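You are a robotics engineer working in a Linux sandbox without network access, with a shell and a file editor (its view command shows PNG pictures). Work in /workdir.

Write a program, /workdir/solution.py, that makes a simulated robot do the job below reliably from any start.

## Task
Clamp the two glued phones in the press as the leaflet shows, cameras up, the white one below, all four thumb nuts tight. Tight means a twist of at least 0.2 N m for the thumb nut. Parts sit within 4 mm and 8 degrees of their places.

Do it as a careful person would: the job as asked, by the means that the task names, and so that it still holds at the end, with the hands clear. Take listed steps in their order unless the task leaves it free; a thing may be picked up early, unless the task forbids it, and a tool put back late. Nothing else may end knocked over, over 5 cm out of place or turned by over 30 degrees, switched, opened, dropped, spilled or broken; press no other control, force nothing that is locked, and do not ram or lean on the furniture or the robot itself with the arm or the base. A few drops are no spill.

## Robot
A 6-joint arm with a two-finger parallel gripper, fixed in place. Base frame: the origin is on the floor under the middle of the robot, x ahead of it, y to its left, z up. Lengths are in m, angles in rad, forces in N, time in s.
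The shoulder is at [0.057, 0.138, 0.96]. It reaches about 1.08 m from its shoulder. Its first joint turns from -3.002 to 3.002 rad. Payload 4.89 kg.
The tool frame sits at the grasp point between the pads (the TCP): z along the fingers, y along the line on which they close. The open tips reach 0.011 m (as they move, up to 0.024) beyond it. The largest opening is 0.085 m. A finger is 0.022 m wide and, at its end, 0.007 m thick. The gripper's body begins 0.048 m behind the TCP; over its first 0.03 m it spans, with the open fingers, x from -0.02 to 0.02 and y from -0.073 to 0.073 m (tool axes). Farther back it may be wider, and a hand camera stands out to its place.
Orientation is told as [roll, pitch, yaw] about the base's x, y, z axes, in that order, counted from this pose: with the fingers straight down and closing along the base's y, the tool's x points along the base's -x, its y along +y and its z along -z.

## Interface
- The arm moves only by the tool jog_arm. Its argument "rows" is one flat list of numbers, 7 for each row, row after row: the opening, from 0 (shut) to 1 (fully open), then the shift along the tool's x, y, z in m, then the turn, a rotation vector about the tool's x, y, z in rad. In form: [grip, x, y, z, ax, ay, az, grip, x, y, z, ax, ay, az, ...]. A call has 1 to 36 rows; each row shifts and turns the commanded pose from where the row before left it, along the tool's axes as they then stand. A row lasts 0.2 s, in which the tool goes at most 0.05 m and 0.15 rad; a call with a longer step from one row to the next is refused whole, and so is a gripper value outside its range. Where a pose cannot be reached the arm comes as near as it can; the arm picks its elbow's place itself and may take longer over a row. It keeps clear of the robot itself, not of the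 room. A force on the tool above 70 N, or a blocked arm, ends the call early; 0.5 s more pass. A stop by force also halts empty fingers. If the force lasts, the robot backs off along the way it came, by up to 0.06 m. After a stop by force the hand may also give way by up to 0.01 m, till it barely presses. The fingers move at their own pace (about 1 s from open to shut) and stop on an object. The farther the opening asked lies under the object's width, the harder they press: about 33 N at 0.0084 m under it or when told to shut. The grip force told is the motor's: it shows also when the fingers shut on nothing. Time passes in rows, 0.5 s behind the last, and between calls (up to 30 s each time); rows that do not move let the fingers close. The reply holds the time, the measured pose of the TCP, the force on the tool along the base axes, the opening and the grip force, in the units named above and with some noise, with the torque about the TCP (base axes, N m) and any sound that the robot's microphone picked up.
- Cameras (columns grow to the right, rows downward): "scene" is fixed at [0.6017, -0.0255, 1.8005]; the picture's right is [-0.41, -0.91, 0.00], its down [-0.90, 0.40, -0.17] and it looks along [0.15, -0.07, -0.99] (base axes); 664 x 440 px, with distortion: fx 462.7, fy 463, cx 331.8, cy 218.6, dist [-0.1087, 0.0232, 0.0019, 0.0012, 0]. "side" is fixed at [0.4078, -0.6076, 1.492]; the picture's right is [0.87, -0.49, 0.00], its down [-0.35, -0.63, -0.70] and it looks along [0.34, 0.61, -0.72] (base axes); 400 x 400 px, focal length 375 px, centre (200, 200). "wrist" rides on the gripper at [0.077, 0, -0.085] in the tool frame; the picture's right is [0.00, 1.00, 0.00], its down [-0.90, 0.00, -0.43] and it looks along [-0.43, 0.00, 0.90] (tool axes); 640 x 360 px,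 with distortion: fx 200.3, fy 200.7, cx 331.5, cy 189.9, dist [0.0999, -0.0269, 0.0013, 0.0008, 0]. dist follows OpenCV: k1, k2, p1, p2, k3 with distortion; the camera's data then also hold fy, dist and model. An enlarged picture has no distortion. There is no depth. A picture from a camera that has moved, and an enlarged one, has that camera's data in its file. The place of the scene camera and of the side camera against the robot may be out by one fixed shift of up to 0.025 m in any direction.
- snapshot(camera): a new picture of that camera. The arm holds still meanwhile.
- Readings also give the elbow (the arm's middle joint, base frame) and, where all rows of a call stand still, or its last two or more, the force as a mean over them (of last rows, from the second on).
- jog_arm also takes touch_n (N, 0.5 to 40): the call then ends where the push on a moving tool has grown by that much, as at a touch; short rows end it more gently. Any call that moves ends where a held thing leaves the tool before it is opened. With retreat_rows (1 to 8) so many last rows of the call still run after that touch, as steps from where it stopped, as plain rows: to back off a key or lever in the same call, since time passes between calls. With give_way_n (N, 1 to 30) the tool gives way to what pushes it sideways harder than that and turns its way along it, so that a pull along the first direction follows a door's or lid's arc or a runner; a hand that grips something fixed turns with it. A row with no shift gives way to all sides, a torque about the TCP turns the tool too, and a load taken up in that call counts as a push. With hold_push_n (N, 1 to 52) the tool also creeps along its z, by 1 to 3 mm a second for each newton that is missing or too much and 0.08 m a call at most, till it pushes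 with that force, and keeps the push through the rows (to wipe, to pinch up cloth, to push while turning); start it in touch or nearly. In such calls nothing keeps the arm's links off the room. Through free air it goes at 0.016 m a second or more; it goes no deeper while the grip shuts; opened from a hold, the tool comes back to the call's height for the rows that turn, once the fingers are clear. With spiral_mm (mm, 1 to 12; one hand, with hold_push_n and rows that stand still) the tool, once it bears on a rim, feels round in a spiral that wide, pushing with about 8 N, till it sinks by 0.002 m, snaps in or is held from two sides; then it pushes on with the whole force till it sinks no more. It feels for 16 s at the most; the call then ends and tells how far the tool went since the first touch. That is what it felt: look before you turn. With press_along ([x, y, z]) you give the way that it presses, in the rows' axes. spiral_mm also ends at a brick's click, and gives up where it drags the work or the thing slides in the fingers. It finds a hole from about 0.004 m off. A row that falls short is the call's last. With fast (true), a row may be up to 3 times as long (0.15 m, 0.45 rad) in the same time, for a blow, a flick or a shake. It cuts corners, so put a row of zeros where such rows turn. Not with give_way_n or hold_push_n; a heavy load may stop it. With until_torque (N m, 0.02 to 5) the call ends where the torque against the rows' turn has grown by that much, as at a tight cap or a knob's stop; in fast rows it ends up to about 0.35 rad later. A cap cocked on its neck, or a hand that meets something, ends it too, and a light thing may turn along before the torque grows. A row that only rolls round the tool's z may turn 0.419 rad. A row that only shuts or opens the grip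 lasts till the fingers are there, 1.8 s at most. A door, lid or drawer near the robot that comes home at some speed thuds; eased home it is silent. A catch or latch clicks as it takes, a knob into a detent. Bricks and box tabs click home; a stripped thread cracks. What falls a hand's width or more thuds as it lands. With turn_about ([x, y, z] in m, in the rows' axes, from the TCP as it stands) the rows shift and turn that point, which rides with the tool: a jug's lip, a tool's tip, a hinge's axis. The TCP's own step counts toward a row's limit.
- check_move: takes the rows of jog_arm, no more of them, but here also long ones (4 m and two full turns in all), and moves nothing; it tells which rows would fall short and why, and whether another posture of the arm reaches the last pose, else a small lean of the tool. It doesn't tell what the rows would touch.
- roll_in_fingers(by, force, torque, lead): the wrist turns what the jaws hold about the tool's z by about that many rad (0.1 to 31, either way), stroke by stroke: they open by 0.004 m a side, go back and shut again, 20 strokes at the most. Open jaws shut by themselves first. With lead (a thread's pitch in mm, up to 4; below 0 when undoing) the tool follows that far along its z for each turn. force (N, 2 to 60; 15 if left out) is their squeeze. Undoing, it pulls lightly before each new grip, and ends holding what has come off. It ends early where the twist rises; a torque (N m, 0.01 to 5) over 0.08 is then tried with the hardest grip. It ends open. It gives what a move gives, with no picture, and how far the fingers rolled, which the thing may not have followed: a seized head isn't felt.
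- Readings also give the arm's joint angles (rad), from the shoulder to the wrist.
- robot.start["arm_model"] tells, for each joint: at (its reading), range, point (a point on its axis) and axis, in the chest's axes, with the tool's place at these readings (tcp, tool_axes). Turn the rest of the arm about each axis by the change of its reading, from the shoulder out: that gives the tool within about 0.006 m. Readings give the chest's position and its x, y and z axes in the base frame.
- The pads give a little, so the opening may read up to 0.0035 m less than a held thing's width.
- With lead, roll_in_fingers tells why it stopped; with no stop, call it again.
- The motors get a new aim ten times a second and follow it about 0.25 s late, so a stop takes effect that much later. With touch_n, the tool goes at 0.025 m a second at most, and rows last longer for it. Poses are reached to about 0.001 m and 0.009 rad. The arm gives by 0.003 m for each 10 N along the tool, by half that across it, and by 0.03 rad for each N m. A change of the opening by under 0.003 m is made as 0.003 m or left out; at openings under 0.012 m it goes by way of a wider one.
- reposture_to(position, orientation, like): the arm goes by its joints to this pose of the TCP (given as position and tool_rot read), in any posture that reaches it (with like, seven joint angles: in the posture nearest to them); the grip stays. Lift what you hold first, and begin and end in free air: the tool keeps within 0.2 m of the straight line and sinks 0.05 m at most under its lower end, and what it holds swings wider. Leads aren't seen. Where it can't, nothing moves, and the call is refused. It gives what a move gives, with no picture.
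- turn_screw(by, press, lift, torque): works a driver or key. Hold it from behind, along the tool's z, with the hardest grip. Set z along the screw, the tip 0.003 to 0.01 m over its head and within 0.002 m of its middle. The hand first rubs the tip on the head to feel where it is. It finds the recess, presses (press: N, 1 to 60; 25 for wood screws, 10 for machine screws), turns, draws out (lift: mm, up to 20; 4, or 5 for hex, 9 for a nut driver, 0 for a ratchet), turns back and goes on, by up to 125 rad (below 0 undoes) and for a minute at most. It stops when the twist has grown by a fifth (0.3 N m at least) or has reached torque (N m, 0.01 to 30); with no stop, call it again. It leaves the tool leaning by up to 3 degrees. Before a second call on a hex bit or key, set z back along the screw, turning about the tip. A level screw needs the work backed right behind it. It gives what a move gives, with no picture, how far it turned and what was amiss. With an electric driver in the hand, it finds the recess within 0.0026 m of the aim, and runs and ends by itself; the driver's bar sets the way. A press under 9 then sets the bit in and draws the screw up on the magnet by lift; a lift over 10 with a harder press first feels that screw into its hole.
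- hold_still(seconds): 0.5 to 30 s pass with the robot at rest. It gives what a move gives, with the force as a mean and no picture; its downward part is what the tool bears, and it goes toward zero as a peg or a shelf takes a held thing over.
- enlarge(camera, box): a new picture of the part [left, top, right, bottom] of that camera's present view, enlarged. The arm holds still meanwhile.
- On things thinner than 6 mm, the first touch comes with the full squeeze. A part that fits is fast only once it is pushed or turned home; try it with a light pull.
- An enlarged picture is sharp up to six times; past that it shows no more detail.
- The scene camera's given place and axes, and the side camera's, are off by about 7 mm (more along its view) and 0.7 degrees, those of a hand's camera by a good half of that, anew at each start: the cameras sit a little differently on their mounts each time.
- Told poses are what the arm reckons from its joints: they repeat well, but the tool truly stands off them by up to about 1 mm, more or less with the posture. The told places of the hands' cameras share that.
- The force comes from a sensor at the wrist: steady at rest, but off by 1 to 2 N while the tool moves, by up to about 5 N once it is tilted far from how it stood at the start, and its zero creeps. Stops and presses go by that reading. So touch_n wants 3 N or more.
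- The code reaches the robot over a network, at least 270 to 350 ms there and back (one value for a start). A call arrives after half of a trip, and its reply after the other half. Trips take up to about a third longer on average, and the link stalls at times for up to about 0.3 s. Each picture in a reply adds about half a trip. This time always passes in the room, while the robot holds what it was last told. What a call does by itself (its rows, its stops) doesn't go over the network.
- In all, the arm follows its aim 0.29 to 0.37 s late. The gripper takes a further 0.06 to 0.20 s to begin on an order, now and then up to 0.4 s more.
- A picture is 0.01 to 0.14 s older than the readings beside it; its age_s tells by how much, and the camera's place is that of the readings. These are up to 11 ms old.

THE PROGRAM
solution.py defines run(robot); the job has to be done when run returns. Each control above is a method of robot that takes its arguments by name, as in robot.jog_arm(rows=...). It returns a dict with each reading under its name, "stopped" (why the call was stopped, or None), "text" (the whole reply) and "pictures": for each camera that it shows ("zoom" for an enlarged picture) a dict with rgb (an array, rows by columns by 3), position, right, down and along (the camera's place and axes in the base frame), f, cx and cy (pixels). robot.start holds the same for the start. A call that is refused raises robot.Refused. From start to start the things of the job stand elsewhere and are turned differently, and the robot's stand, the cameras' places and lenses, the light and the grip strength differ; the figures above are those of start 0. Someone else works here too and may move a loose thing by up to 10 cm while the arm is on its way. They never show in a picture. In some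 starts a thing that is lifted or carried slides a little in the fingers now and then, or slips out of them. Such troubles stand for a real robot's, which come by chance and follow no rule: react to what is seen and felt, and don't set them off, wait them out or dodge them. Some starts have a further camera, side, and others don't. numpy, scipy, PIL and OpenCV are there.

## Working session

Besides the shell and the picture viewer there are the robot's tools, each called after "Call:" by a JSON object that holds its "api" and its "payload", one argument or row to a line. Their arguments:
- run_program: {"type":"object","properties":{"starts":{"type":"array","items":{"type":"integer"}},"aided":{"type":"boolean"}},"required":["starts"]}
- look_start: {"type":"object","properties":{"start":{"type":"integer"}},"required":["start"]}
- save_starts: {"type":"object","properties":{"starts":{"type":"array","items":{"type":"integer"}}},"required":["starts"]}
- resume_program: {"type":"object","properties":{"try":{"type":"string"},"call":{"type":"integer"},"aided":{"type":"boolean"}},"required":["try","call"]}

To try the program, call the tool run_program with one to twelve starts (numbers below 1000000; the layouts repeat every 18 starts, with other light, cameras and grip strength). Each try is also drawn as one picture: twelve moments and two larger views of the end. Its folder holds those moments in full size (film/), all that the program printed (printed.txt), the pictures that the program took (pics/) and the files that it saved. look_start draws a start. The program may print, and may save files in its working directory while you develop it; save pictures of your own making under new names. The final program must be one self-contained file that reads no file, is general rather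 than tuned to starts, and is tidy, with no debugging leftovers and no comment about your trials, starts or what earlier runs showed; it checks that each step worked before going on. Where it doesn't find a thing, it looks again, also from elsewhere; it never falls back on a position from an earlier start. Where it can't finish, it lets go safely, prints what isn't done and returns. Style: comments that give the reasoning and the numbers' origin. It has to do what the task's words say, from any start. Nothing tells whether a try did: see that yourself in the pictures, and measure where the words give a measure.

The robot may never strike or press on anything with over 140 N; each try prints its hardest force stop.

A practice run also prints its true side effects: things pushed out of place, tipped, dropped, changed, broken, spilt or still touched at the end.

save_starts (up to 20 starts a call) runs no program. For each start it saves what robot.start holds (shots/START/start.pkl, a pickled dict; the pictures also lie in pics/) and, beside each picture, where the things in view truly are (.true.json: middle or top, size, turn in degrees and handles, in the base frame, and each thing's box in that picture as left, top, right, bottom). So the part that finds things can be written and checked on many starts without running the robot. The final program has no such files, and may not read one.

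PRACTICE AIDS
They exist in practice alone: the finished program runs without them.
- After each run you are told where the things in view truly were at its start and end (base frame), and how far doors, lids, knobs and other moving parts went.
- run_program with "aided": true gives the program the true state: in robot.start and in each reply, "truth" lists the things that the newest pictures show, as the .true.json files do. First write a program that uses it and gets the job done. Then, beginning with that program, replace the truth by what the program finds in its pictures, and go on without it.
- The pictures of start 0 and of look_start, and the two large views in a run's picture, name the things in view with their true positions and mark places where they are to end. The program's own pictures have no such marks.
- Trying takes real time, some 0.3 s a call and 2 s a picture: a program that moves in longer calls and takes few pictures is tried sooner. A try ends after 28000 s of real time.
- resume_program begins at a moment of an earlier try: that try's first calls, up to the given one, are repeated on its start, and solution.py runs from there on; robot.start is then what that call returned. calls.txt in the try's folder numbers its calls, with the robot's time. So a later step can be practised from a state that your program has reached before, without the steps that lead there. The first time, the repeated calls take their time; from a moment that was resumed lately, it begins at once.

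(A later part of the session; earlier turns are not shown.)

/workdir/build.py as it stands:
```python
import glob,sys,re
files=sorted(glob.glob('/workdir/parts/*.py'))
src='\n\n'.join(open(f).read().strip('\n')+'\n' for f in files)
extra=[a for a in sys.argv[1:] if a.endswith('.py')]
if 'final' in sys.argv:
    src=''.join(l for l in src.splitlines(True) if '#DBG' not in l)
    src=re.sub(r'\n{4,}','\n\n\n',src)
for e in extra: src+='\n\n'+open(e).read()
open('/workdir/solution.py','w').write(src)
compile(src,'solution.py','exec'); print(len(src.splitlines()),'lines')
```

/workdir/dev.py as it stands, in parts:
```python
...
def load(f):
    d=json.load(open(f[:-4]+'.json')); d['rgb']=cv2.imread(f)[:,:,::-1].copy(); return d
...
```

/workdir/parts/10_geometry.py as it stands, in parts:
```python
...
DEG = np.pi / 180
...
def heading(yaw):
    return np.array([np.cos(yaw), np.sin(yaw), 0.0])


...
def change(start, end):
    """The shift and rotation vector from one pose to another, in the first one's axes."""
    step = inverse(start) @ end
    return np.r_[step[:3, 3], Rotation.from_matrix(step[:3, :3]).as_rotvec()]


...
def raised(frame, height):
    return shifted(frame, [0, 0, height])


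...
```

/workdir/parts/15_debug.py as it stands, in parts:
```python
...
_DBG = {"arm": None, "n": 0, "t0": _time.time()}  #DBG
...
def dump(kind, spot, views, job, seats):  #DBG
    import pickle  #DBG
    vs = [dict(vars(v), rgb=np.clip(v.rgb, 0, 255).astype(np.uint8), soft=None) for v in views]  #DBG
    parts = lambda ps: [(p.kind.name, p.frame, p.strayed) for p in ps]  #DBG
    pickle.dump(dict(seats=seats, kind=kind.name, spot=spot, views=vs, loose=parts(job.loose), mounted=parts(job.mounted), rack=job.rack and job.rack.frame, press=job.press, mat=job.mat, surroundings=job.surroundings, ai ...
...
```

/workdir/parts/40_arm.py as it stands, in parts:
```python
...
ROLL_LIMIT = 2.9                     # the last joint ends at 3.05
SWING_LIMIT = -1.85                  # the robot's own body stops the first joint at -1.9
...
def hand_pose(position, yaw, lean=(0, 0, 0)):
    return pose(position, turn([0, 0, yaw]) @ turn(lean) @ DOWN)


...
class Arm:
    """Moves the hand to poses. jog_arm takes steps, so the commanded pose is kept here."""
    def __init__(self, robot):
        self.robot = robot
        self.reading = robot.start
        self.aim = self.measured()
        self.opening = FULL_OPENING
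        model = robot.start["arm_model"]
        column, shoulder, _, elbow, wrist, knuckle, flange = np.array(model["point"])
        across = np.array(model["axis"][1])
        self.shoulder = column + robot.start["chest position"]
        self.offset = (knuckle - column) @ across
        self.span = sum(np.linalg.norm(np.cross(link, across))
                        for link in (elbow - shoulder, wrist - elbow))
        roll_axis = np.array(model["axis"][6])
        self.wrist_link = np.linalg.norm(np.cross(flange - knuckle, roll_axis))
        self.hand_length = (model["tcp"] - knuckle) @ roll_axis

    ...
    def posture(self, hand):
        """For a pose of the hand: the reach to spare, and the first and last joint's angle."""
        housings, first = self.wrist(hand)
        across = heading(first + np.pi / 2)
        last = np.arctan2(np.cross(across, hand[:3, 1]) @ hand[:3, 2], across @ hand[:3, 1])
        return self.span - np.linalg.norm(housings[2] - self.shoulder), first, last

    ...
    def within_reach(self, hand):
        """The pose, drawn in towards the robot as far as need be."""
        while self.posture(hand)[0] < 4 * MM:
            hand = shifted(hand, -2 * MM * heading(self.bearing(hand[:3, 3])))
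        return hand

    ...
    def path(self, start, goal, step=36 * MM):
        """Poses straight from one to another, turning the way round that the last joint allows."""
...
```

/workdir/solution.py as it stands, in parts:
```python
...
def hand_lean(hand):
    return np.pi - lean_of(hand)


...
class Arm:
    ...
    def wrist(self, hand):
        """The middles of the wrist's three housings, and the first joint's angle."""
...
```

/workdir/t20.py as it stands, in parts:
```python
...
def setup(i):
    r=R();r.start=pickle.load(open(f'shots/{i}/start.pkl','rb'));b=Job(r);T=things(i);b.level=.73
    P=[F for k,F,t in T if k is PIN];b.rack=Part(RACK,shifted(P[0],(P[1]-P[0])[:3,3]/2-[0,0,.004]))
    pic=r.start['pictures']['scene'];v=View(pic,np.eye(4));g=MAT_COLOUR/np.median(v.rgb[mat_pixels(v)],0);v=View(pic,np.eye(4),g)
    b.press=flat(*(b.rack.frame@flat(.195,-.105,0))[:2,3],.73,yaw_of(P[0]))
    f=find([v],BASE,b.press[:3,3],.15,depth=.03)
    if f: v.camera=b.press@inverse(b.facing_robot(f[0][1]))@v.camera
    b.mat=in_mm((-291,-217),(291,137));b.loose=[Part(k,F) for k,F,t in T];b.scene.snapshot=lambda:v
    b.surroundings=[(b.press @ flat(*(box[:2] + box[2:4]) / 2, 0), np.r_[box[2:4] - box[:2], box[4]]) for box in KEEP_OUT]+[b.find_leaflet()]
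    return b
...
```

```bash
cd /workdir && grep -E "FINAL" runs/016_start*/log.txt | sed 's/runs.016_//' | cut -c1-330; cat runs/016_start20/printed.txt | tail -30 | cut -c1-400; sed -n 176,186p runs/016_start20/log.txt | cut -c1-200;  sed -n 237,281p runs/016_start20/log.txt | cut -c1-160
```

```text
start18/log.txt: 844.3 FINAL (epad,-1,1,23,0) (phone,-2,1,32,1) (ppin,-71,0,34,0) (ppin,70,1,34,0) (epad,-1,1,41,1) (phone,-1,0,50,1) (epad,0,0,59,1) (leeve,48,34,77,1) (leeve,-49,34,77,1) (leeve,48,-33,78,1) (leeve,-48,-33,78,1) (plate,-1,0,79,1) (bnut,48,34,91,0)
start19/log.txt: 725.3 FINAL (epad,0,-2,22,0) (phone,0,-1,31,1) (ppin,-71,0,33,0) (ppin,70,-1,33,0) (epad,-2,0,40,1) (phone,-2,0,49,1) (epad,0,-1,58,1) (leeve,-48,33,76,1) (leeve,48,33,76,1) (leeve,47,-34,77,1) (plate,-1,0,78,1) (leeve,-48,-33,78,1) (bnut,48,33,90,0)
start20/log.txt: 929.5 FINAL (epad,-1,0,23,0) (phone,-2,0,32,1) (ppin,-72,1,34,5) (ppin,71,1,34,0) (epad,-2,0,41,1) (phone,-3,1,50,1) (epad,-4,2,59,1) (leeve,48,35,77,0) (leeve,-48,34,77,1) (leeve,48,-34,78,1) (plate,1,1,78,1) (leeve,-48,-33,79,1) (bnut,48,34,91,0)
start21/log.txt: 792.2 FINAL (epad,1,-1,22,0) (phone,0,-1,31,1) (ppin,72,-2,33,0) (ppin,-69,-1,33,0) (epad,2,-1,40,1) (phone,2,-1,49,1) (epad,0,-1,58,1) (leeve,49,32,76,0) (leeve,-47,-34,77,1) (leeve,49,-35,77,1) (leeve,-47,33,77,1) (plate,1,-1,78,1) (bnut,49,32,91,0)
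start22/log.txt: 716.5 FINAL (epad,0,0,22,0) (phone,0,-1,31,1) (ppin,70,0,33,0) (ppin,-70,-2,33,0) (epad,0,-1,40,1) (phone,-1,0,49,1) (epad,0,0,58,1) (leeve,48,33,76,1) (leeve,-49,33,76,1) (leeve,48,-35,77,1) (plate,0,0,78,1) (leeve,-48,-35,78,1) (bnut,48,33,90,0)
start23/log.txt:1236.9 FINAL (epad,0,1,23,1) (phone,-1,1,32,1) (ppin,71,0,34,0) (ppin,-71,0,34,2) (epad,-2,1,41,1) (phone,-1,0,50,1) (epad,0,0,59,1) (leeve,48,34,77,1) (leeve,-48,33,77,1) (leeve,48,-34,78,1) (plate,0,1,79,1) (leeve,-48,-33,79,1) (bnut,49,33,91,0)
start24/log.txt: 767.9 FINAL (epad,0,0,23,0) (phone,1,0,32,1) (ppin,70,1,34,0) (ppin,-70,1,34,0) (epad,0,2,41,1) (phone,1,1,50,1) (epad,0,2,59,1) (leeve,48,34,77,1) (leeve,-48,34,78,1) (leeve,47,-32,78,1) (leeve,-48,-33,79,1) (plate,-1,2,79,1) (bnut,48,34,91,0)
start25/log.txt: 761.1 FINAL (epad,1,1,23,0) (phone,1,1,32,1) (ppin,71,1,34,0) (ppin,-69,0,34,0) (epad,0,0,41,1) (phone,0,1,50,1) (epad,1,0,59,1) (leeve,49,34,77,1) (leeve,-47,33,77,1) (leeve,49,-33,78,1) (plate,1,1,79,1) (leeve,-47,-33,79,1) (bnut,49,34,91,0)
start26/log.txt: 664.4 FINAL (epad,0,-1,22,0) (phone,-1,0,31,0) (ppin,70,0,33,0) (ppin,-71,0,33,0) (epad,-1,0,40,1) (phone,0,1,49,1) (epad,-1,0,58,1) (leeve,48,-34,76,1) (leeve,-49,-33,77,1) (leeve,47,34,77,1) (leeve,-49,34,77,1) (plate,1,0,78,1)
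start27/log.txt: 629.5 FINAL (epad,-2,-1,22,0) (phone,-2,-2,31,1) (phone,-2,-2,31,0) (ppin,-72,-1,33,5) (ppin,70,-1,33,0) (epad,-1,-1,40,1) (epad,-1,-2,40,1) (phone,0,-2,48,1) (phone,1,-2,49,1) (epad,0,0,57,1) (leeve,49,-35,76,1) (leeve,-47,32,76,1) (leeve,-48,32,76,1) (leeve,48,33,76,0) (leeve,-48,-35,77,1) (plate,-1,-1,77,1) (
start29/log.txt: 764.5 FINAL (epad,0,0,22,0) (phone,0,1,31,1) (ppin,71,1,33,0) (ppin,-69,0,33,1) (epad,1,1,40,1) (phone,2,1,49,1) (epad,0,0,58,1) (leeve,-47,33,76,1) (leeve,48,34,76,1) (leeve,49,-33,77,1) (leeve,-47,-34,77,1) (plate,0,0,78,1) (bnut,49,34,90,0)
start32/log.txt: 770.4 FINAL (epad,-1,0,23,1) (phone,0,1,32,1) (ppin,70,0,34,0) (ppin,-71,-1,34,0) (epad,-1,1,41,1) (phone,-1,0,50,1) (epad,-1,1,59,1) (leeve,-48,34,77,1) (leeve,47,34,77,1) (leeve,47,-33,78,1) (leeve,-48,-33,79,1) (plate,0,1,79,1) (bnut,48,34,91,0)
The phones are clamped and all four nuts are tight.
real 1031 sim 933
 344.2   best of 5276 (0.7s) cost 0.0/19.5 gap 17.7 yaw/lean -0.0 [0. 0. 0.] spare 0.148 j6 0.36 w 55.0 True
 360.7 gripped 0.0545 True [ 0.3  0.  22.2] [ -0.  179.8  -0. ] [-0.5, 0.2, 3.0]
 365.4   best of 2 (0.0s) cost 0.0/6.6 gap 2.0 yaw/lean -90.0 [0. 0. 0.] spare 0.245 j6 1.40 w 55.0 True
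 369.1 held silicone pad 0.93 [-0.2 -0.2  1.1] [ 0.  -0.5 -0.1]
 369.1   steady 0.7 [0.  0.  0.1] [0.  0.2 0.1] s034
 369.1   best of 2 (0.0s) cost 0.0/5.2 gap 2.9 yaw/lean -90.0 [0. 1. 0.] spare 0.244 j6 1.40 w 55.0 True
 371.6 settle [-0.23  0.58  0.37]
 374.3 settle [-0.13  0.48 -0.13]
 377.1 settle [-0.03  0.38  0.67]
 380.7 insert short -0.0 stopped in row 12: the force on the tool changed b [0.2, 0.6, 1.3] 0.0545
 383.8 confirm 1.00
 479.5   best of 24 (0.1s) cost 7.4/7.7 gap 13.5 yaw/lean -99.0 [-13.  27.   0.] spare 0.193 j6 1.18 w 24.0 True
 493.1 gripped 0.0237 True [ 7.1  0.  33.9] [ -20.6 -156.2    4.1] [-0.6, -2.5, 0.2]
 497.6   best of 2 (0.0s) cost 0.0/1.5 gap 7.5 yaw/lean -105.0 [  0. -23.   0.] spare 0.207 j6 1.82 w 24.0 True
 500.5 held press plate 0.7 [ 1.5 -0.2 -0.2] [-0.3 -0.6  0. ]
 500.5   steady 0.41 [0.9 0.  0.1] [-0.1 -0.2 -0.1] s039
 500.5   best of 2 (0.0s) cost 0.0/1.1 gap 7.8 yaw/lean -105.0 [ -0. -22.   0.] spare 0.207 j6 1.82 w 24.0 True
 503.1 settle [-0.48  0.03 -0.05]
 505.9 settle [-0.18 -0.07  0.35]
 507.5 insert short 31.5 stopped in row 4: the force on the tool changed by [2.1, 0.3, -2.5] 0.0237
 507.5   best of 2 (0.0s) cost 0.0/1.1 gap 7.8 yaw/lean -105.0 [ -0. -22.   0.] spare 0.207 j6 1.82 w 24.0 True
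 510.3 held press plate 0.77 [ 0.1 -0.1  0.1] [-0.1 -0.2  0.1]
 510.3   steady 0.77 [ 0.1 -0.1  0. ] [-0.1 -0.2  0.1] s040
 510.3   best of 2 (0.0s) cost 0.0/1.1 gap 7.9 yaw/lean -105.0 [ -0. -22.   0.] spare 0.207 j6 1.82 w 24.0 True
 512.8 settle [ 0.26  0.18 -0.13]
 514.5 insert short 31.2 stopped in row 4: the force on the tool changed by [1.7, 0.7, -2.1] 0.0237
 514.5   best of 2 (0.0s) cost 0.0/1.1 gap 7.9 yaw/lean -105.0 [ -0. -22.   0.] spare 0.207 j6 1.82 w 24.0 True
 517.5 held press plate 0.77 [-0.  -0.   0.1] [-0.1 -0.   0. ]
 517.5   steady 0.77 [-0. -0.  0.] [-0. -0.  0.] s041
 517.5   best of 2 (0.0s) cost 0.0/1.1 gap 7.9 yaw/lean -105.0 [ -1. -22.   0.] spare 0.206 j6 1.82 w 24.0 True
 520.1 settle [0.37 0.55 0.05]
 523.0 settle [-0.16 -0.24  0.05]
 524.5 insert short 30.7 stopped in row 4: the force on the tool changed by [1.5, 0.5, -2.9] 0.0237
 524.5   best of 2 (0.0s) cost 0.0/1.1 gap 7.9 yaw/lean -105.0 [ -1. -22.   0.] spare 0.207 j6 1.82 w 24.0 True
 527.3 held press plate 0.78 [-0.  -0.1  0. ] [-0.  -0.   0.1]
 527.3   steady 0.78 [-0.  -0.1  0. ] [-0.  -0.   0.1] s042
 527.3   best of 2 (0.0s) cost 0.0/1.1 gap 7.8 yaw/lean -105.0 [ -1. -22.   0.] spare 0.208 j6 1.81 w 24.0 True
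 529.9 settle [0.76 0.21 0.43]
 532.8 settle [ 0.32 -0.07  0.43]
 534.3 insert short 31.9 stopped in row 3: the force on the tool changed by [1.4, 0.6, -1.9] 0.0237
 534.3   best of 2 (0.0s) cost 0.0/1.1 gap 7.8 yaw/lean -105.0 [ -1. -22.   0.] spare 0.207 j6 1.81 w 24.0 True
 537.2 held press plate 0.77 [-0.  -0.  -0.1] [ 0.1 -0.4  0.1]
 537.2   steady 0.75 [ 0. -0. -0.] [ 0.  -0.2  0. ] s043
 537.2   best of 2 (0.0s) cost 0.0/1.1 gap 7.9 yaw/lean -105.0 [ -1. -22.   0.] spare 0.207 j6 1.81 w 24.0 True
 539.8 settle [ 0.    0.22 -0.19]
 541.3 insert short 32.2 stopped in row 3: the force on the tool changed by [2.1, 0.6, 0.0] 0.0237
 541.3   best of 2 (0.0s) cost 0.0/1.1 gap 7.9 yaw/lean -105.0 [ -1. -22.   0.] spare 0.207 j6 1.81 w 24.0 True
 544.1 held press plate 0.75 [-0.  -0.  -0.1] [ 0.  -0.1  0.1]
 544.1   steady 0.76 [-0. -0. -0.] [ 0. -0.  0.] s044
 544.1   best of 2 (0.0s) cost 0.0/1.1 gap 7.9 yaw/lean -105.0 [ -1. -22.   0.] spare 0.207 j6 1.81 w 24.0 True
 546.6 settle [-0.25  0.76 -0.1 ]
 549.4 settle [-0.01 -0.13  0.13]
 552.5 insert short 0.7 stopped in row 10: the force on the tool changed b [1.9, 0.2, -0.9] 0.0237
 555.9 confirm 0.66
 558.8 pin check 0.99 tint 1.00 lean 3.8 [-0.2  3.3] s045 TRUTH off [-1. -0. -1.] tilt 4
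 564.9 pin check 0.88 tint 0.99 lean 0.9 [ 0.5 -0.7] s046 TRUTH off [-1. -1. -1.] tilt 0
```

```bash
cd /workdir && cat parts/30_finding.py
```

```text
# ---------------------------------------------------------------- finding parts

# Each camera is balanced so that the blue mat has this colour. Then the ranges of
# ln(red / green), ln(green / blue) and the mean ln(level) below tell the parts apart.
MAT_COLOUR = np.array([60, 84, 113])
TINTS = {
    "blue": ((-0.6, -0.16), (-0.6, -0.13), (3.5, 5.4)),
    "grey": ((-0.12, 0.12), (-0.12, 0.14), (4.15, 6.5)),
    "white": ((-0.07, 0.06), (-0.07, 0.09), (5.0, 6.5)),
    "dark": ((-0.17, 0.12), (-0.17, 0.14), (1.0, 4.15)),
    "red": ((0.55, 1.5), (0.0, 0.8), (3.3, 5.4)),
    "green": ((-1.3, -0.28), (0.1, 0.7), (3.5, 5.4)),
    "brass": ((0.07, 0.45), (0.42, 2.5), (3.2, 5.7)),
}


def likeness(rgb, tint, slack=0.0):
    """How well colours match a tint, from 0 to 1; `slack` widens its ranges."""
    log = np.log(rgb + 6.0)
    values = (log[..., 0] - log[..., 1], log[..., 1] - log[..., 2], log.mean(-1))
    like = 1.0
    for value, (low, high), blur in zip(values, TINTS[tint], (0.06, 0.08, 0.2)):
        like = like * np.clip(np.minimum(value - low, high - value) / blur + 0.5 + slack, 0, 1)
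    return like


def largest_patch(mask):
    count, labels = cv2.connectedComponents(mask.astype(np.uint8))
    return labels == 1 + np.argmax(np.bincount(labels.ravel(), minlength=count + 1)[1:])


def mat_pixels(view):
    mat = largest_patch(likeness(view.soft, "blue") > 0.5)
    return mat if mat.mean() > 0.01 else None


def tint_share(view, kind, frame):
    """The share of a part's face that has the part's tint in a view."""
    middle = kind.body.mean(0)
    points = middle + (kind.body - middle) * np.where(np.arange(len(kind.body)) % 2, 0.55, 0.8)[:, None]
    uv = view.project(apply(frame, points))
    uv = uv[view.sees(uv)]
    return float(likeness(view.sample(uv), kind.tint, 0.7).mean()) if len(uv) > 10 else 0.0


def tint_map(views, tint, centre, half, cell):
    """A level square seen from above: its points, and their likeness to a tint."""
    ticks = np.arange(-half, half, cell)
    x, y = np.meshgrid(ticks, ticks)
    points = np.stack([x, y, np.zeros_like(x)], -1) + centre
    total, count = np.zeros_like(x), np.zeros_like(x)
    for view in views:
        uv = view.project(points).clip(-10, 1e4).astype(np.float32)
        seen = view.sees(uv)
        total += seen * likeness(cv2.remap(view.soft, uv[..., 0], uv[..., 1], cv2.INTER_LINEAR), tint)
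        count += seen
    return points, (total / np.maximum(count, 1)).astype(np.float32)


def patches(views, kind, centre, half):
    """Resting poses at which a patch of a part's tint has the part's outline, the best first."""
    cell = 1.5 * MM if kind.size[1] < 0.04 else 2.5 * MM
    points, like = tint_map(views, kind.tint, centre + kind.middle, half, cell)
    yaws = np.arange(0, np.pi, np.pi if kind.round else 6 * DEG)
    radius = int(np.linalg.norm(kind.body[:, :2], axis=1).max() / cell) + 6
    scores = []
    for yaw in yaws:
        outline = apply(flat(0, 0, 0, yaw), kind.body)[:, :2] / cell + radius
        outside = np.ones((2 * radius + 1,) * 2, np.uint8)
        cv2.fillConvexPoly(outside, cv2.convexHull(np.rint(outline).astype(np.int32)), 0)
        gap = cv2.distanceTransform(outside, cv2.DIST_L2, 3)
        inside, band = gap == 0, (gap > 1.5) & (gap < 4.5)
        scores.append(cv2.filter2D(like, -1, inside / inside.sum() - band / band.sum()))
    score, best = np.max(scores, 0), np.argmax(scores, 0)
    found = []
    while score.max() > 0.4 and len(found) < 24:
        row, column = np.unravel_index(np.argmax(score), score.shape)
        frame = flat(*points[row, column, :2], centre[2], yaws[best[row, column]])
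        found.append((float(score[row, column]), frame))
        # No second part can have its middle within half a width of this one.
        outline = (apply(frame, kind.body) - points[0, 0])[:, :2] / cell
        outline = cv2.convexHull(np.rint(outline).astype(np.int32))
        cv2.fillConvexPoly(score, outline, 0)
        cv2.polylines(score, [outline], True, 0, int(0.8 * kind.size[1] / cell))
        score[row, column] = 0
    return found


def refine(view, kind, frame, leeway, depth=1 * MM):
    """Fit a resting part that may be `leeway` off. Gives its pose and a score up to 1."""
    grain = max(1 * MM, 1 / view.scale(frame[:3, 3]), leeway / 10)
    ranges = {name: (-leeway, leeway, grain) for name in "xy"}
    if kind.size[0] > 0.1:
        # Shifted along its length, a long part still fits its two long edges.
        ranges["x"] = (-3 * leeway, 3 * leeway, 1.5 * grain)
    if not kind.round:
        ranges["yaw"] = (-6 * DEG, 6 * DEG, 1.5 * DEG)
    frame, share = fit([view], kind, frame, [leeway, leeway, depth, 0, 0, 0.1 * (not kind.round)],
                       frame, grid(**ranges), grain)
    return frame, share * min(1.0, 0.25 + 1.5 * tint_share(view, kind, frame))


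def find(views, kind, centre, half, depth=2 * MM):
    """All resting parts of a kind within `half` of a point of the bench, as (score, pose).

    Real parts score 0.45 and more; the leaflet's drawings and other look-alikes stay
    near 0.3.
    """
    found = []
    for match, frame in patches(views, kind, centre, half):
        frame, score = refine(best_view(views, frame), kind, frame, 6 * MM, depth)
        found.append((match * score, frame))
    return sorted((pair for pair in found if pair[0] > 0.3), key=lambda pair: -pair[0])


def blots(views, kind, centre, half):
    """Points of the bench with much of a part's tint round them, the plainest first."""
    cell = 2 * MM
    points, like = tint_map(views, kind.tint, centre + kind.middle / 2, half, cell)
    like = cv2.blur(like, (int(0.7 * kind.size[1] / cell) + 1,) * 2)
    while like.max() > 0.35:
        row, column = np.unravel_index(np.argmax(like), like.shape)
        cv2.circle(like, (int(column), int(row)), int(0.1 / cell), 0, -1)
        yield points[row, column]


def lens_end(view, frame):
    """How much darker a phone is at its lens than at the opposite corner (a log ratio)."""
    patch = ring(4 * MM, 0, in_mm(9, 4))
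    here, there = (view.colour(frame, patch + PHONE_LENS * [side, side, 1]) for side in (1, -1))
    if here is None or there is None or view.facing(frame) < 1:
        return 0.0
    return float(np.log((there[1] + 6) / (here[1] + 6)))


def best_view(views, frame):
    return max(views, key=lambda view: view.margin(frame[:3, 3]))


def mat_corners(views, press):
    """The mat's lowest and highest x and y in the press's frame."""
    points, like = tint_map(views, "blue", press[:3, 3], 0.45, 3 * MM)
    local = apply(inverse(press), points[largest_patch(like > 0.5)])
    return np.percentile(local[:, :2], (0.3, 99.7), axis=0)


def adjust(press, sights, depth):
    """The press's place and the hand camera's mounting error that suit all views of it."""
    edges = [Edges(view, BASE, frame, 2 / view.scale(frame[:3, 3]), 240) for view, frame in sights]

    def misses(x):
        frame, mount = press @ flat(*x[:4]), nudge(x[4:])
        return np.concatenate([edge.misses(frame, edge.view.told @ mount) for edge in edges])

    x = np.zeros(10)
    spread = np.array([0.01, 0.01, depth, 0.1, 0.005, 0.005, 0.005, 0.01, 0.01, 0.01])
    for width in in_mm(3, 0.8, 0.3):
        x = solve(misses, spread, x, width)
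    log("adjust median miss %.2f dz %.1f" % (np.median(np.abs(misses(x))) / MM, x[2] / MM))  #DBG
    return press @ flat(*x[:4]), nudge(x[4:])


# ---------------------------------------------------------------- finding a part that lies anyhow

SEARCH_HALF = 140 * MM               # a thing may have been moved by 10 cm
UNDECIDED = 0.35                     # the likeness of what is hidden, or is a known part


class Space:
    """The space over a spot of the bench, with each cell's likeness to a part's tint.

    A cell inside the part has that tint from all sides; a cell beside it only from some.
    """

    def __init__(self, views, kind, spot, known, solids, mat):
        self.level, self.solids = spot[2], solids
        self.cell = 2 * MM if kind.round else 3 * MM
        self.corner = spot - [SEARCH_HALF + 20 * MM, SEARCH_HALF + 20 * MM, 2 * self.cell]
        extent = np.r_[2 * (spot - self.corner)[:2], 110 * MM + kind.size.max() / 2]
        self.shape = (extent / self.cell).astype(int)
        self.points = self.corner + self.cell * np.indices(self.shape).reshape(3, -1).T
        self.like = np.mean([self.seen_in(view, kind, known, mat) for view in views], 0)
        # Nothing can lie inside the bench, the press or another part.
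        likely = np.flatnonzero(self.like > 0.2)
        for solid in solids:
            self.like[likely[clearances(self.points[likely], [solid])[0] < -1 * MM]] = 0
        self.like[self.points[:, 2] < self.level - 1 * MM] = -0.5

    def seen_in(self, view, kind, known, mat):
        # A phone that lies on its back shows its dark screen; the white one is grey in shade.
        tints = [kind.tint] + ["dark"] * (kind in PHONES) + ["grey"] * (kind is WHITE)
        like = 0.0
        for tint in tints:
            # Off the mat, the room itself is grey and dark.
            explained = np.full_like(view.clear, tint != kind.tint)
            view.paint(explained, mat, 0)
            for part in sorted(known, key=lambda part: part.kind.round):     # from the bottom up
                alike = part.kind.tint == tint or {part.kind.tint, tint} == {"white", "grey"}
                view.paint(explained, part.cloud(1.5 * MM * alike), int(alike))
            like = np.maximum(like, np.minimum(likeness(view.soft, tint, 0.4),
                                               np.where(explained, UNDECIDED, 1)))
        like[view.clear == 0] = UNDECIDED
        uv = view.project(self.points).clip(-10, 1e4).astype(np.float32).reshape(-1, self.shape[2], 2)
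        return cv2.remap(like.astype(np.float32), uv, None, cv2.INTER_LINEAR,
                         borderValue=UNDECIDED).ravel()

    def mean_over(self, points, places, axes):
        """The mean likeness at a part's points, for many poses of it."""
        cells = np.rint((points @ axes.transpose(0, 2, 1) + places[:, None] - self.corner) / self.cell)
        return self.like[np.ravel_multi_index(cells.astype(int).T, self.shape, "clip")].mean(0)

    def likely_poses(self, kind):
        """The poses at which the part fills the tinted cells best, by many small climbs."""
        model = Part(kind, pose(-kind.middle))
        (frame, size), *_ = model.solids()
        around, sides = filling(size, 2 * self.cell)
        inside, beside = model.cloud(-1 * MM), apply(frame, around[sides])

        def score(places, axes):
            return self.mean_over(inside, places, axes) - 0.4 * self.mean_over(beside, places, axes)

        chance = np.random.default_rng(0)
        weight = self.like.clip(0).astype(float) ** 8 + 1e-12
        places = self.points[chance.choice(len(weight), 4000, p=weight / weight.sum())]
        axes = Rotation.from_quat(chance.normal(size=(len(places), 4))).as_matrix()
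        scores = score(places, axes)
        for count, stride in ((600, 1.0), (300, 0.5), (150, 0.25), (100, 0.1)):
            best = np.argsort(-scores)[:count]
            places, axes, scores = places[best], axes[best], scores[best]
            for _ in range(40):
                # Steps are scaled by the part's own extent along each of its axes.
                step = chance.normal(size=(2, count, 3)) * stride * chance.random((2, count, 1))
                new_places = places + np.einsum("nij,nj->ni", axes, step[0] * (kind.size / 5 + 4 * MM))
                new_axes = axes @ turn(0.5 * step[1])
                new_scores = score(new_places, new_axes)
                better = new_scores > scores
                places[better], axes[better] = new_places[better], new_axes[better]
                scores[better] = new_scores[better]
        chosen = []
        for i in np.argsort(-scores):
            if all(np.linalg.norm(places[i] - places[j]) > 8 * MM
                   or abs(axes[i][:, 2] @ axes[j][:, 2]) < np.cos(20 * DEG) for j in chosen):
                chosen.append(i)
        return [pose(places[i], axes[i]) @ model.frame for i in chosen[:5]]

    def likeness_of(self, part):
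        return self.mean_over(part.cloud(-1 * MM), np.zeros((1, 3)), np.eye(3)[None])[0]


def stances(kind, rough, level):
    """The level and plumb poses near a rough one: at its height, and down on the bench."""
    x, y, z = apply(rough, kind.middle)
    attitudes = [(yaw_of(rough), 0)] + [(yaw_of(rough), np.pi)] * (kind in (NUT, PLATE))
    if kind is NUT:
        attitudes += [(yaw, np.pi / 2) for yaw in np.arange(8) * 45 * DEG]
    elif kind.round:
        attitudes += [(np.arctan2(rough[0, 2], -rough[1, 2]), np.pi / 2)]
    for yaw, roll in attitudes:
        frame = flat(x, y, z, yaw) @ pose(axes=turn([roll, 0, 0])) @ pose(-kind.middle)
        height = Part(kind, frame).outline()[:, 2].min() - level
        if height > 6 * MM:
            yield frame, False
        if height < 20 * MM:
            yield raised(frame, -height), True


def plausibility(part, level, solids, askew):
    """Could a part lie so? Not inside things, not afloat, and askew only if propped up."""
    gaps = clearances(part.cloud(), solids).min(0)
    height = part.outline()[:, 2].min() - level
    propped = gaps.min() < 5 * MM
    steady = (0.9 if propped else 0.7) if askew else 1.0 if propped or height < 2.5 * MM else 0.7
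    # Holes are not modelled, so a quarter of a part on a stud counts as inside it.
    return steady * (1 - 0.8 * (gaps < -1.5 * MM).mean()) * (height > -2.5 * MM)


def make_out(views, space, kind, seats):
    """The part of a kind that the views show best, on one of the seats or not, and its score."""
    def weigh(frame, lift, tilt, seated=False):
        for grain in in_mm(2.5, 1):
            pivot = frame @ pose(kind.middle) if tilt else pose(apply(frame, kind.middle))
            spin = 0.3 * (not kind.round or not tilt)
            frame, share = fit(views, kind, frame, [0.01, 0.01, lift, tilt, tilt, spin], pivot, grain=grain)
        part = Part(kind, frame, strayed=True)
        score = share * min(1.0, space.likeness_of(part) / 0.6)
        if not seated:
            score *= plausibility(part, space.level, space.solids, tilt)
        # The plate hangs from its knob, so it will hardly have landed on that.
        found.append((score * (0.9 if kind is PLATE and frame[2, 2] < 0 else 1.0), part))
        log("   hypothesis %.2f like %.2f share %.2f lean %.0f" % (found[-1][0], space.likeness_of(part), share, lean_of(frame) / DEG), lift, tilt, seated, np.round(part.middle() / MM))  #DBG
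        return frame

    found = []
    for rough in space.likely_poses(kind):
        if kind in (NUT, PLATE):
            weigh(kind.turned_over(rough), 0.01, 0.3)
        # Shadows draw a free fit askew by up to 8 degrees, so level poses get their own try.
        for frame, on_bench in stances(kind, weigh(rough, 0.01, 0.3), space.level):
            weigh(frame, 0.01 * (not on_bench), 0)
    for seat in seats:
        weigh(seat, 0, 0, seated=True)
    score, part = max(found, key=lambda pair: pair[0])
    if kind.reversible and part.frame[2, 2] < 0:
        part.frame = kind.turned_over(part.frame)
    if kind.round and np.sin(lean_of(part.frame)) > 0.01:
        # Its turn about its own axis is free: let its x be level.
        part.frame = part.frame @ flat(0, 0, 0, np.arctan2(-part.frame[2, 0], part.frame[2, 1]))
    if kind in PHONES:
        # Its top is the face that shows a lens; if the upper face has none, it is the screen.
        upward = part.frame if part.frame[2, 2] > 0 else kind.turned_over(part.frame)
        ends = [lens_end(view, upward) for view in views if view.facing(upward) > 0]
        part.frame = upward if abs(sum(ends)) > 0.25 * len(ends) else kind.turned_over(upward)
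        for view in views:
            part.note_lens(view)
        log("   lens", np.round(ends, 2))  #DBG
    return score, part
```

```bash
cd /workdir
cat > xreach.py <<'E'
def run(robot):
    import pickle
    arm = Arm(robot); _DBG["arm"] = arm
    m = robot.start["arm_model"]
    print("ranges", np.round(m["range"], 3).tolist())
    rng = np.random.default_rng(0)
    out = []
    for i in range(400):
        r, b = rng.uniform(0.35, 1.0), rng.uniform(-1.3, 0.6)
        pos = np.r_[(arm.shoulder + r * heading(b))[:2], 0.745]
        lean, way = rng.uniform(20, 60) * DEG, rng.uniform(0, 2 * np.pi)
        if i % 2: lean = 60 * DEG; way = rng.choice([np.pi / 2, -np.pi / 2])
        hand = hand_pose(pos, rng.uniform(-np.pi, np.pi), lean * heading(way))
        spare, first, last = arm.posture(hand)
        if spare < 0.01 or arm.posture(raised(hand, .045))[0] < 0.01 or first < SWING_LIMIT or abs(last) > ROLL_LIMIT: continue
        top = arm.within_reach(raised(hand, 0.125))
        poses = arm.path(arm.aim, top, 0.15)[2::3] + [top, hand]
        rows, at = [], arm.aim
        for p in poses:
            rows += [1.0, *change(at, p)]; at = p
        try:
            reply = robot.check_move(rows=np.round(rows, 9).tolist())
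        except robot.Refused as e:
            print("refused", e); continue
        out.append((hand, len(poses), {k: v for k, v in reply.items() if k != "pictures"}))
    pickle.dump(out, open("reach.pkl", "wb"))
    print(len(out))
E
python3 build.py xreach.py
```

```text
2100 lines
```

Call:
{"api": "run_program", "payload": {
  "starts": [26],
  "aided": true
}}

```text
start 26: the program ran to its end; ended at 104 s after 281 calls; force stops 0; side effects: none; picture: runs/017_start26/film.png
truly, at the start (base frame, m): silicone pad middle [0.663, 0.302, 0.734], turned -50.0 degrees; glued phone middle [0.515, -0.232, 0.735], turned -107.0 degrees; silicone pad middle [0.867, 0.297, 0.734], turned 72.0 degrees; glued phone middle [0.622, -0.235, 0.735], turned -91.0 degrees; silicone pad middle [0.565, 0.061, 0.734], turned 81.0 degrees; press plate middle [0.743, -0.224, 0.746], turned -120.0 degrees; stop pin middle [0.795, 0.195, 0.761], turned -90.0 degrees; stop pin middle [0.795, 0.155, 0.761], turned -90.0 degrees; buffer sleeve middle [0.655, 0.117, 0.737], turned -95.0 degrees; buffer sleeve middle [0.594, -0.126, 0.737], turned -100.0 degrees; buffer sleeve middle [0.762, 0.086, 0.737], turned 96.0 degrees; buffer sleeve middle [0.704, -0.343, 0.737], turned 134.0 degrees; thumb nut middle [0.674, 0.169, 0.737], turned -145.0 degrees; thumb nut middle [0.489, 0.135, 0.737], turned 14.0 degrees; thumb nut middle [0.492, -0.077, 0.737], turned 26.0 degrees; thumb nut middle [0.58, -0.071, 0.737], turned -76.0 degrees
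truly, at the end (base frame, m): silicone pad middle [0.663, 0.302, 0.734], turned -50.0 degrees; glued phone middle [0.515, -0.232, 0.735], turned -107.0 degrees; silicone pad middle [0.867, 0.297, 0.734], turned 72.0 degrees; glued phone middle [0.622, -0.235, 0.735], turned -91.0 degrees; silicone pad middle [0.565, 0.061, 0.734], turned 81.0 degrees; press plate middle [0.743, -0.224, 0.746], turned -120.0 degrees; stop pin middle [0.795, 0.195, 0.761], turned -90.0 degrees; stop pin middle [0.795, 0.155, 0.761], turned -90.0 degrees; buffer sleeve middle [0.655, 0.117, 0.737], turned -95.0 degrees; buffer sleeve middle [0.594, -0.126, 0.737], turned -100.0 degrees; buffer sleeve middle [0.762, 0.086, 0.737], turned 96.0 degrees; buffer sleeve middle [0.704, -0.343, 0.737], turned 134.0 degrees; thumb nut middle [0.674, 0.169, 0.737], turned -145.0 degrees; thumb nut middle [0.489, 0.135, 0.737], turned 14.0 degrees; thumb nut middle [0.492, -0.077, 0.737], turned 26.0 degrees; thumb nut middle [0.58, -0.071, 0.737], turned -76.0 degrees
ranges [[-2.967, 2.967], [-1.658, 1.955], [0.0, 0.0], [0.035, 2.862], [-1.152, 4.765], [-2.967, 2.967], [-3.054, 3.054]]
281
```

```bash
cd /workdir && cat > t22.py <<'E'
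import pickle, numpy as np, collections, re
from solution import *
out=pickle.load(open('runs/017_start26/reach.pkl','rb'))
class R: start=pickle.load(open('shots/8/start.pkl','rb'))
arm=Arm(R)
print(out[0][2].keys()); 
c=collections.Counter(re.sub(r'[-\d.]+','#',o[2]['text'])[:260] for o in out)
for k,v in c.most_common(12): print(v,repr(k))
print({k:v for k,v in out[0][2].items() if k not in('text','truth')})
E
python3 t22.py
```

```text
dict_keys(['stopped', 'text', 'every row is in reach', 'truth'])
259 'every row is in reach'
5 "would fall short: row # (row #: the arm would meet the robot's body; short by # m and # rad; another posture of the arm reaches the last pose)"
4 "would fall short: row # (row #: the arm would meet the robot's body; short by # m and # rad; no clear posture reaches the last pose from here; it does with the tool turned by [#, #, #] rad about the base axes)"
4 "would fall short: row #, #, # (row #: the arm would meet the robot's body; short by # m and # rad; no clear posture reaches the last pose from here; it does with the tool turned by [#, #, #] rad about the base axes)"
3 "would fall short: row #, # (row #: the arm would meet the robot's body; short by # m and # rad; no clear posture reaches the last pose from here; it does with the tool turned by [#, #, #] rad about the base axes)"
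3 "would fall short: row #, #, # (row #: the arm would meet the robot's body; short by # m and # rad; another posture of the arm reaches the last pose)"
1 "would fall short: row #, #, #, # (row #: the arm would meet the robot's body; short by # m and # rad; another posture of the arm reaches the last pose)"
1 "would fall short: row #, #, #, # (row #: the arm would meet the robot's body; short by # m and # rad; no clear posture reaches the last pose from here; it does with the tool turned by [#, #, #] rad about the base axes)"
1 "would fall short: row #, # (row #: the arm would meet the robot's body; short by # m and # rad; another posture of the arm reaches the last pose)"
{'stopped': None, 'every row is in reach': ''}
```

```bash
cd /workdir && cat >> t22.py <<'E'
print()
rows=[]
for hand,n,r in out:
    top=arm.within_reach(raised(hand,.125))
    sp,first,last=arm.posture(hand)
    across=heading(first+np.pi/2); out_=heading(first)
    z=hand[:3,2]
    rows.append((arm.span-max(sp,arm.posture(top)[0]), 'reach' in r['text'][:25], n, round(first,2), round(last,2), np.round([z@out_, z@across],2), np.round(hand[:2,3],2), r['text'][17:100]))
rows.sort(key=lambda r:r[0])
for r in rows:
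    if not r[1] or r[0]<0.3: print('%.3f'%r[0],*r[1:])
E
python3 t22.py | tail -n +13 | cut -c1-170
```

```text
0.026 False 10 -1.13 1.27 [0.34 0.79] [0.42 0.  ]  row 7, 8, 9, 10 (row 7: the arm would meet the robot's body; short by 0.036 m and 
0.065 False 5 -1.35 -1.42 [0.06 0.86] [ 0.43 -0.1 ]  row 3, 4, 5 (row 3: the arm would meet the robot's body; short by 0.07 m and 0.227
0.093 False 6 -1.38 -0.6 [0.51 0.7 ] [ 0.41 -0.22]  row 3, 4, 5, 6 (row 3: the arm would meet the robot's body; short by 0.025 m and 0
0.109 False 7 -0.36 0.84 [0.16 0.66] [0.38 0.19]  row 5, 6, 7 (row 5: the arm would meet the robot's body; short by 0.019 m and 0.07
0.122 False 4 -0.69 -0.83 [0.57 0.18] [ 0.43 -0.07]  row 3, 4 (row 3: the arm would meet the robot's body; short by 0.022 m and 0.052 r
0.145 False 7 -0.3 0.39 [ 0.67 -0.55] [ 0.4  -0.11]  row 5, 6, 7 (row 5: the arm would meet the robot's body; short by 0.028 m and 0.12
0.148 False 12 0.48 -2.73 [ 0.65 -0.57] [0.38 0.16]  row 12 (row 12: the arm would meet the robot's body; short by 0.117 m and 0.0 rad;
0.151 False 4 -0.19 -0.78 [ 0.35 -0.02] [0.41 0.07]  row 4 (row 4: the arm would meet the robot's body; short by 0.049 m and 0.0 rad; a
0.153 False 11 0.01 2.84 [0.74 0.45] [0.44 0.25]  row 11 (row 11: the arm would meet the robot's body; short by 0.12 m and 0.0 rad; 
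0.157 False 5 -0.84 -0.4 [0.66 0.56] [ 0.51 -0.1 ]  row 5 (row 5: the arm would meet the robot's body; short by 0.111 m and 0.0 rad; a
0.171 True 6 -1.75 -1.08 [-0.04  0.79] [ 0.33 -0.31] each
0.175 True 6 -1.25 -2.43 [ 0.39 -0.08] [ 0.28 -0.3 ] each
0.186 True 8 -1.33 0.44 [0.5  0.07] [ 0.3  -0.34] each
0.192 False 8 -0.8 0.35 [ 0.7  -0.51] [ 0.36 -0.29]  row 8 (row 8: the arm would meet the robot's body; short by 0.077 m and 0.0 rad; n
0.197 True 9 -0.03 -1.99 [0.51 0.52] [0.47 0.25] each
0.207 True 6 -0.49 0.14 [ 0.64 -0.45] [ 0.45 -0.18] each
0.208 False 5 -1.09 -1.63 [ 0.74 -0.33] [ 0.31 -0.37]  row 5 (row 5: the arm would meet the robot's body; short by 0.06 m and 0.0 rad; no
0.222 True 5 -0.89 -1.38 [ 0.16 -0.77] [ 0.24 -0.31] each
0.226 True 5 -0.42 0.38 [ 0.3  -0.17] [ 0.46 -0.07] each
0.227 False 5 -1.44 -0.89 [0.33 0.8 ] [ 0.44 -0.34]  row 5 (row 5: the arm would meet the robot's body; short by 0.059 m and 0.0 rad; n
0.229 True 7 -0.73 -1.9 [-0.15  0.85] [0.5  0.07] each
0.234 True 10 0.45 -2.03 [ 0.21 -0.84] [0.43 0.1 ] each
0.237 True 12 -0.75 2.77 [0.68 0.54] [ 0.57 -0.12] each
0.256 False 10 -0.94 0.79 [ 0.38 -0.78] [ 0.27 -0.38]  row 10 (row 10: the arm would meet the robot's body; short by 0.034 m and 0.0 rad;
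0.259 True 4 0.29 0.57 [ 0.55 -0.07] [0.48 0.25] each
0.261 True 6 -0.87 -0.3 [ 0.49 -0.5 ] [ 0.36 -0.35] each
0.267 False 7 -1.83 -0.47 [0.61 0.61] [ 0.21 -0.53]  row 7 (row 7: the arm would meet the robot's body; short by 0.068 m and 0.0 rad; n
0.267 True 8 -0.12 2.03 [-0.06  0.34] [0.44 0.17] each
0.268 True 6 -0.49 -0.04 [0.86 0.06] [ 0.59 -0.11] each
0.270 True 11 -1.72 1.38 [-0.06  0.57] [ 0.28 -0.39] each
0.277 True 14 -1.76 2.69 [-0.28  0.23] [ 0.19 -0.33] each
0.285 True 11 -1.7 1.32 [-0.33  0.29] [ 0.23 -0.32] each
0.286 True 10 -0.71 1.78 [0.09 0.86] [ 0.59 -0.  ] each
0.288 True 6 -1.58 -2.6 [-0.55  0.67] [ 0.35 -0.22] each
0.288 True 5 -0.46 0.0 [0.32 0.6 ] [0.59 0.05] each
0.294 True 8 -0.15 -1.52 [-0.02 -0.87] [ 0.43 -0.13] each
0.299 True 3 -1.08 -1.05 [0.01 0.35] [ 0.44 -0.25] each
0.299 True 9 0.05 -2.28 [ 0.15 -0.5 ] [0.49 0.03] each
0.453 False 8 -0.21 1.17 [ 0.18 -0.85] [ 0.62 -0.2 ]  row 7, 8 (row 7: the arm would meet the robot's body; short by 0.005 m and 0.035 r
0.582 False 10 -0.72 1.5 [ 0.03 -0.87] [ 0.53 -0.51]  row 8, 9, 10 (row 8: the arm would meet the robot's body; short by 0.02 m and 0.08
0.589 False 8 0.05 1.12 [ 0.2  -0.84] [ 0.79 -0.03]  row 6, 7, 8 (row 6: the arm would meet the robot's body; short by 0.004 m and 0.01
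0.590 False 9 0.34 -1.74 [ 0.07 -0.86] [0.75 0.17]  row 8, 9 (row 8: the arm would meet the robot's body; short by 0.005 m and 0.052 r
0.712 False 7 0.4 1.17 [ 0.18 -0.85] [0.87 0.27]  row 5, 6, 7 (row 5: the arm would meet the robot's body; short by 0.007 m and 0.03
0.733 False 8 -0.57 -2.06 [ 0.22 -0.84] [ 0.77 -0.53]  row 6, 7, 8 (row 6: the arm would meet the robot's body; short by 0.029 m and 0.07
0.796 False 9 -0.49 1.39 [ 0.08 -0.86] [ 0.83 -0.5 ]  row 8, 9 (row 8: the arm would meet the robot's body; short by 0.027 m and 0.087 r
```

```bash
cd /workdir && python3 - <<'E'
s=open('xreach.py').read()
s=s.replace("range(400)","range(2500)").replace("rng.uniform(0.35, 1.0)","rng.uniform(0.42, 0.95)").replace("rng.uniform(20, 60) * DEG","rng.uniform(35, 60) * DEG")
s=s.replace("if i % 2: lean = 60 * DEG; way = rng.choice([np.pi / 2, -np.pi / 2])","if i % 3 == 0: lean = 60 * DEG")
s=s.replace("        poses = arm.path","        if arm.span - max(spare, arm.posture(top)[0]) < 0.27 or (hand[:3, 2] @ heading(first + np.pi / 2) > -0.55 and i % 2): continue\n        poses = arm.path")
open('xreach.py','w').write(s)
E
python3 build.py xreach.py
```

```text
2101 lines
```

Call:
{"api": "run_program", "payload": {
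  "starts": [26],
  "aided": true
}}

```text
start 26: the program ran to its end; ended at 409 s after 1107 calls; force stops 0; side effects: none; picture: runs/018_start26/film.png
truly, at the start (base frame, m): silicone pad middle [0.663, 0.302, 0.734], turned -50.0 degrees; glued phone middle [0.515, -0.232, 0.735], turned -107.0 degrees; silicone pad middle [0.867, 0.297, 0.734], turned 72.0 degrees; glued phone middle [0.622, -0.235, 0.735], turned -91.0 degrees; silicone pad middle [0.565, 0.061, 0.734], turned 81.0 degrees; press plate middle [0.743, -0.224, 0.746], turned -120.0 degrees; stop pin middle [0.795, 0.195, 0.761], turned -90.0 degrees; stop pin middle [0.795, 0.155, 0.761], turned -90.0 degrees; buffer sleeve middle [0.655, 0.117, 0.737], turned -95.0 degrees; buffer sleeve middle [0.594, -0.126, 0.737], turned -100.0 degrees; buffer sleeve middle [0.762, 0.086, 0.737], turned 96.0 degrees; buffer sleeve middle [0.704, -0.343, 0.737], turned 134.0 degrees; thumb nut middle [0.674, 0.169, 0.737], turned -145.0 degrees; thumb nut middle [0.489, 0.135, 0.737], turned 14.0 degrees; thumb nut middle [0.492, -0.077, 0.737], turned 26.0 degrees; thumb nut middle [0.58, -0.071, 0.737], turned -76.0 degrees
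truly, at the end (base frame, m): silicone pad middle [0.663, 0.302, 0.734], turned -50.0 degrees; glued phone middle [0.515, -0.232, 0.735], turned -107.0 degrees; silicone pad middle [0.867, 0.297, 0.734], turned 72.0 degrees; glued phone middle [0.622, -0.235, 0.735], turned -91.0 degrees; silicone pad middle [0.565, 0.061, 0.734], turned 81.0 degrees; press plate middle [0.743, -0.224, 0.746], turned -120.0 degrees; stop pin middle [0.795, 0.195, 0.761], turned -90.0 degrees; stop pin middle [0.795, 0.155, 0.761], turned -90.0 degrees; buffer sleeve middle [0.655, 0.117, 0.737], turned -95.0 degrees; buffer sleeve middle [0.594, -0.126, 0.737], turned -100.0 degrees; buffer sleeve middle [0.762, 0.086, 0.737], turned 96.0 degrees; buffer sleeve middle [0.704, -0.343, 0.737], turned 134.0 degrees; thumb nut middle [0.674, 0.169, 0.737], turned -145.0 degrees; thumb nut middle [0.489, 0.135, 0.737], turned 14.0 degrees; thumb nut middle [0.492, -0.077, 0.737], turned 26.0 degrees; thumb nut middle [0.58, -0.071, 0.737], turned -76.0 degrees
ranges [[-2.967, 2.967], [-1.658, 1.955], [0.0, 0.0], [0.035, 2.862], [-1.152, 4.765], [-2.967, 2.967], [-3.054, 3.054]]
1107
```

```bash
cd /workdir && cat > t22.py <<'E'
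import pickle, numpy as np, collections, re
from solution import *
out=pickle.load(open('runs/018_start26/reach.pkl','rb'))
class R: start=pickle.load(open('shots/8/start.pkl','rb'))
arm=Arm(R)
rows=[]
for hand,n,r in out:
    top=arm.within_reach(raised(hand,.125))
    sp,first,last=arm.posture(hand)
    across=heading(first+np.pi/2); out_=heading(first)
    z=hand[:3,2]
    rows.append((z@across, z@out_, 'reach' in r['text'][:25], n, first, last, arm.span-max(sp,arm.posture(top)[0]), np.round(hand[:2,3],2), r['text'][17:95]))
rows.sort(key=lambda r:r[0])
for lo in np.arange(-0.88,0.88,0.04):
    s=[r for r in rows if lo<=r[0]<lo+0.04]
    if any(not r[2] for r in s) or lo<-0.5: print('%.2f'%lo,len(s),sum(not r[2] for r in s), np.round(sorted(r[5] for r in s if not r[2]),1)[::3])
for r in rows:
    if not r[2] and r[0]>-0.78: print(*[round(x,2) if isinstance(x,float) else x for x in r])
E
python3 t22.py | cut -c1-170
```

```text
-0.88 60 21 [-2.6 -2.3 -2.1 -2.  -1.8  0.7  1.3]
-0.84 50 1 [1.2]
-0.80 59 0 []
-0.76 54 0 []
-0.72 59 0 []
-0.68 60 0 []
-0.64 59 0 []
-0.60 61 0 []
-0.56 30 0 []
-0.52 15 0 []
0.48 23 1 [-0.7]
0.5 0.7 False 6 -1.4 -0.7 0.28 [ 0.4  -0.46]  row 6 (row 6: the arm would meet the robot's body; short by 0.047 m and 0.0 r
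```

```bash
cd /workdir && cat > t22.py <<'E'
import pickle, numpy as np, collections, re
from solution import *
out=pickle.load(open('runs/018_start26/reach.pkl','rb'))+pickle.load(open('runs/017_start26/reach.pkl','rb'))
class R: start=pickle.load(open('shots/8/start.pkl','rb'))
arm=Arm(R)
rows=[]
for hand,n,r in out:
    top=arm.within_reach(raised(hand,.125))
    sp,first,last=arm.posture(hand)
    across=heading(first+np.pi/2); z=hand[:3,2]
    if z@across<-0.78: continue
    h=arm.wrist(hand)[0]
    d=np.hypot(*(h-arm.shoulder)[:,:2].T)
    m=re.match(r'would fall short: row (\d+)',r['text'])
    rows.append((d.min(), 'ok' if not m else 'LAST' if int(m[1])==n else 'EARLY', round(arm.span-max(sp,arm.posture(top)[0]),2), round(first,2), np.round(h[d.argmin()],2), np.round(h[:,2].min(),2), round(hand_lean(hand)/DEG)))
rows.sort(key=lambda r:r[0])
for r in rows:
    if r[1]!='ok' or r[0]<0.255: print('%.3f'%r[0],*r[1:])
E
python3 t22.py | cut -c1-170
```

```text
0.013 EARLY 0.03 -1.13 [0.05 0.01 0.81] 0.81 60
0.062 EARLY 0.07 -1.35 [ 0.07 -0.06  0.85] 0.85 60
0.084 EARLY 0.09 -1.38 [ 0.08 -0.08  0.79] 0.79 60
0.092 EARLY 0.11 -0.36 [ 0.15 -0.03  0.9 ] 0.9 42
0.113 EARLY 0.12 -0.69 [ 0.15 -0.07  0.88] 0.88 37
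0.137 EARLY 0.15 -0.3 [ 0.19 -0.04  0.79] 0.79 60
0.140 LAST 0.15 0.48 [0.18 0.06 0.79] 0.79 60
0.144 LAST 0.15 0.01 [0.2  0.   0.78] 0.78 60
0.150 LAST 0.15 -0.19 [ 0.21 -0.03  0.94] 0.94 20
0.150 LAST 0.16 -0.84 [ 0.16 -0.11  0.79] 0.79 60
0.159 ok 0.17 -1.75 [ 0.03 -0.16  0.9 ] 0.89 52
0.172 ok 0.18 -1.25 [ 0.11 -0.16  0.93] 0.93 24
0.177 ok 0.19 -1.33 [ 0.1  -0.17  0.9 ] 0.9 30
0.185 LAST 0.19 -0.8 [ 0.19 -0.13  0.78] 0.78 60
0.196 ok 0.2 -0.03 [ 0.26 -0.01  0.85] 0.85 47
0.206 ok 0.21 -0.49 [ 0.24 -0.1   0.83] 0.83 51
0.206 LAST 0.21 -1.09 [ 0.15 -0.18  0.81] 0.81 54
0.220 ok 0.22 -0.89 [ 0.2  -0.17  0.87] 0.87 52
0.221 ok 0.23 -0.73 [ 0.22 -0.15  0.89] 0.87 60
0.225 ok 0.23 -0.42 [ 0.27 -0.09  0.94] 0.94 20
0.225 LAST 0.23 -1.44 [ 0.09 -0.22  0.81] 0.81 60
0.232 ok 0.24 -0.75 [ 0.23 -0.16  0.79] 0.79 60
0.253 ok 0.26 0.29 [0.3  0.07 0.89] 0.89 34
0.254 LAST 0.26 -0.94 [ 0.21 -0.2   0.81] 0.81 60
0.263 LAST 0.27 -1.83 [-0.01 -0.25  0.79] 0.79 60
0.279 LAST 0.28 -1.4 [ 0.11 -0.27  0.78] 0.78 60
```

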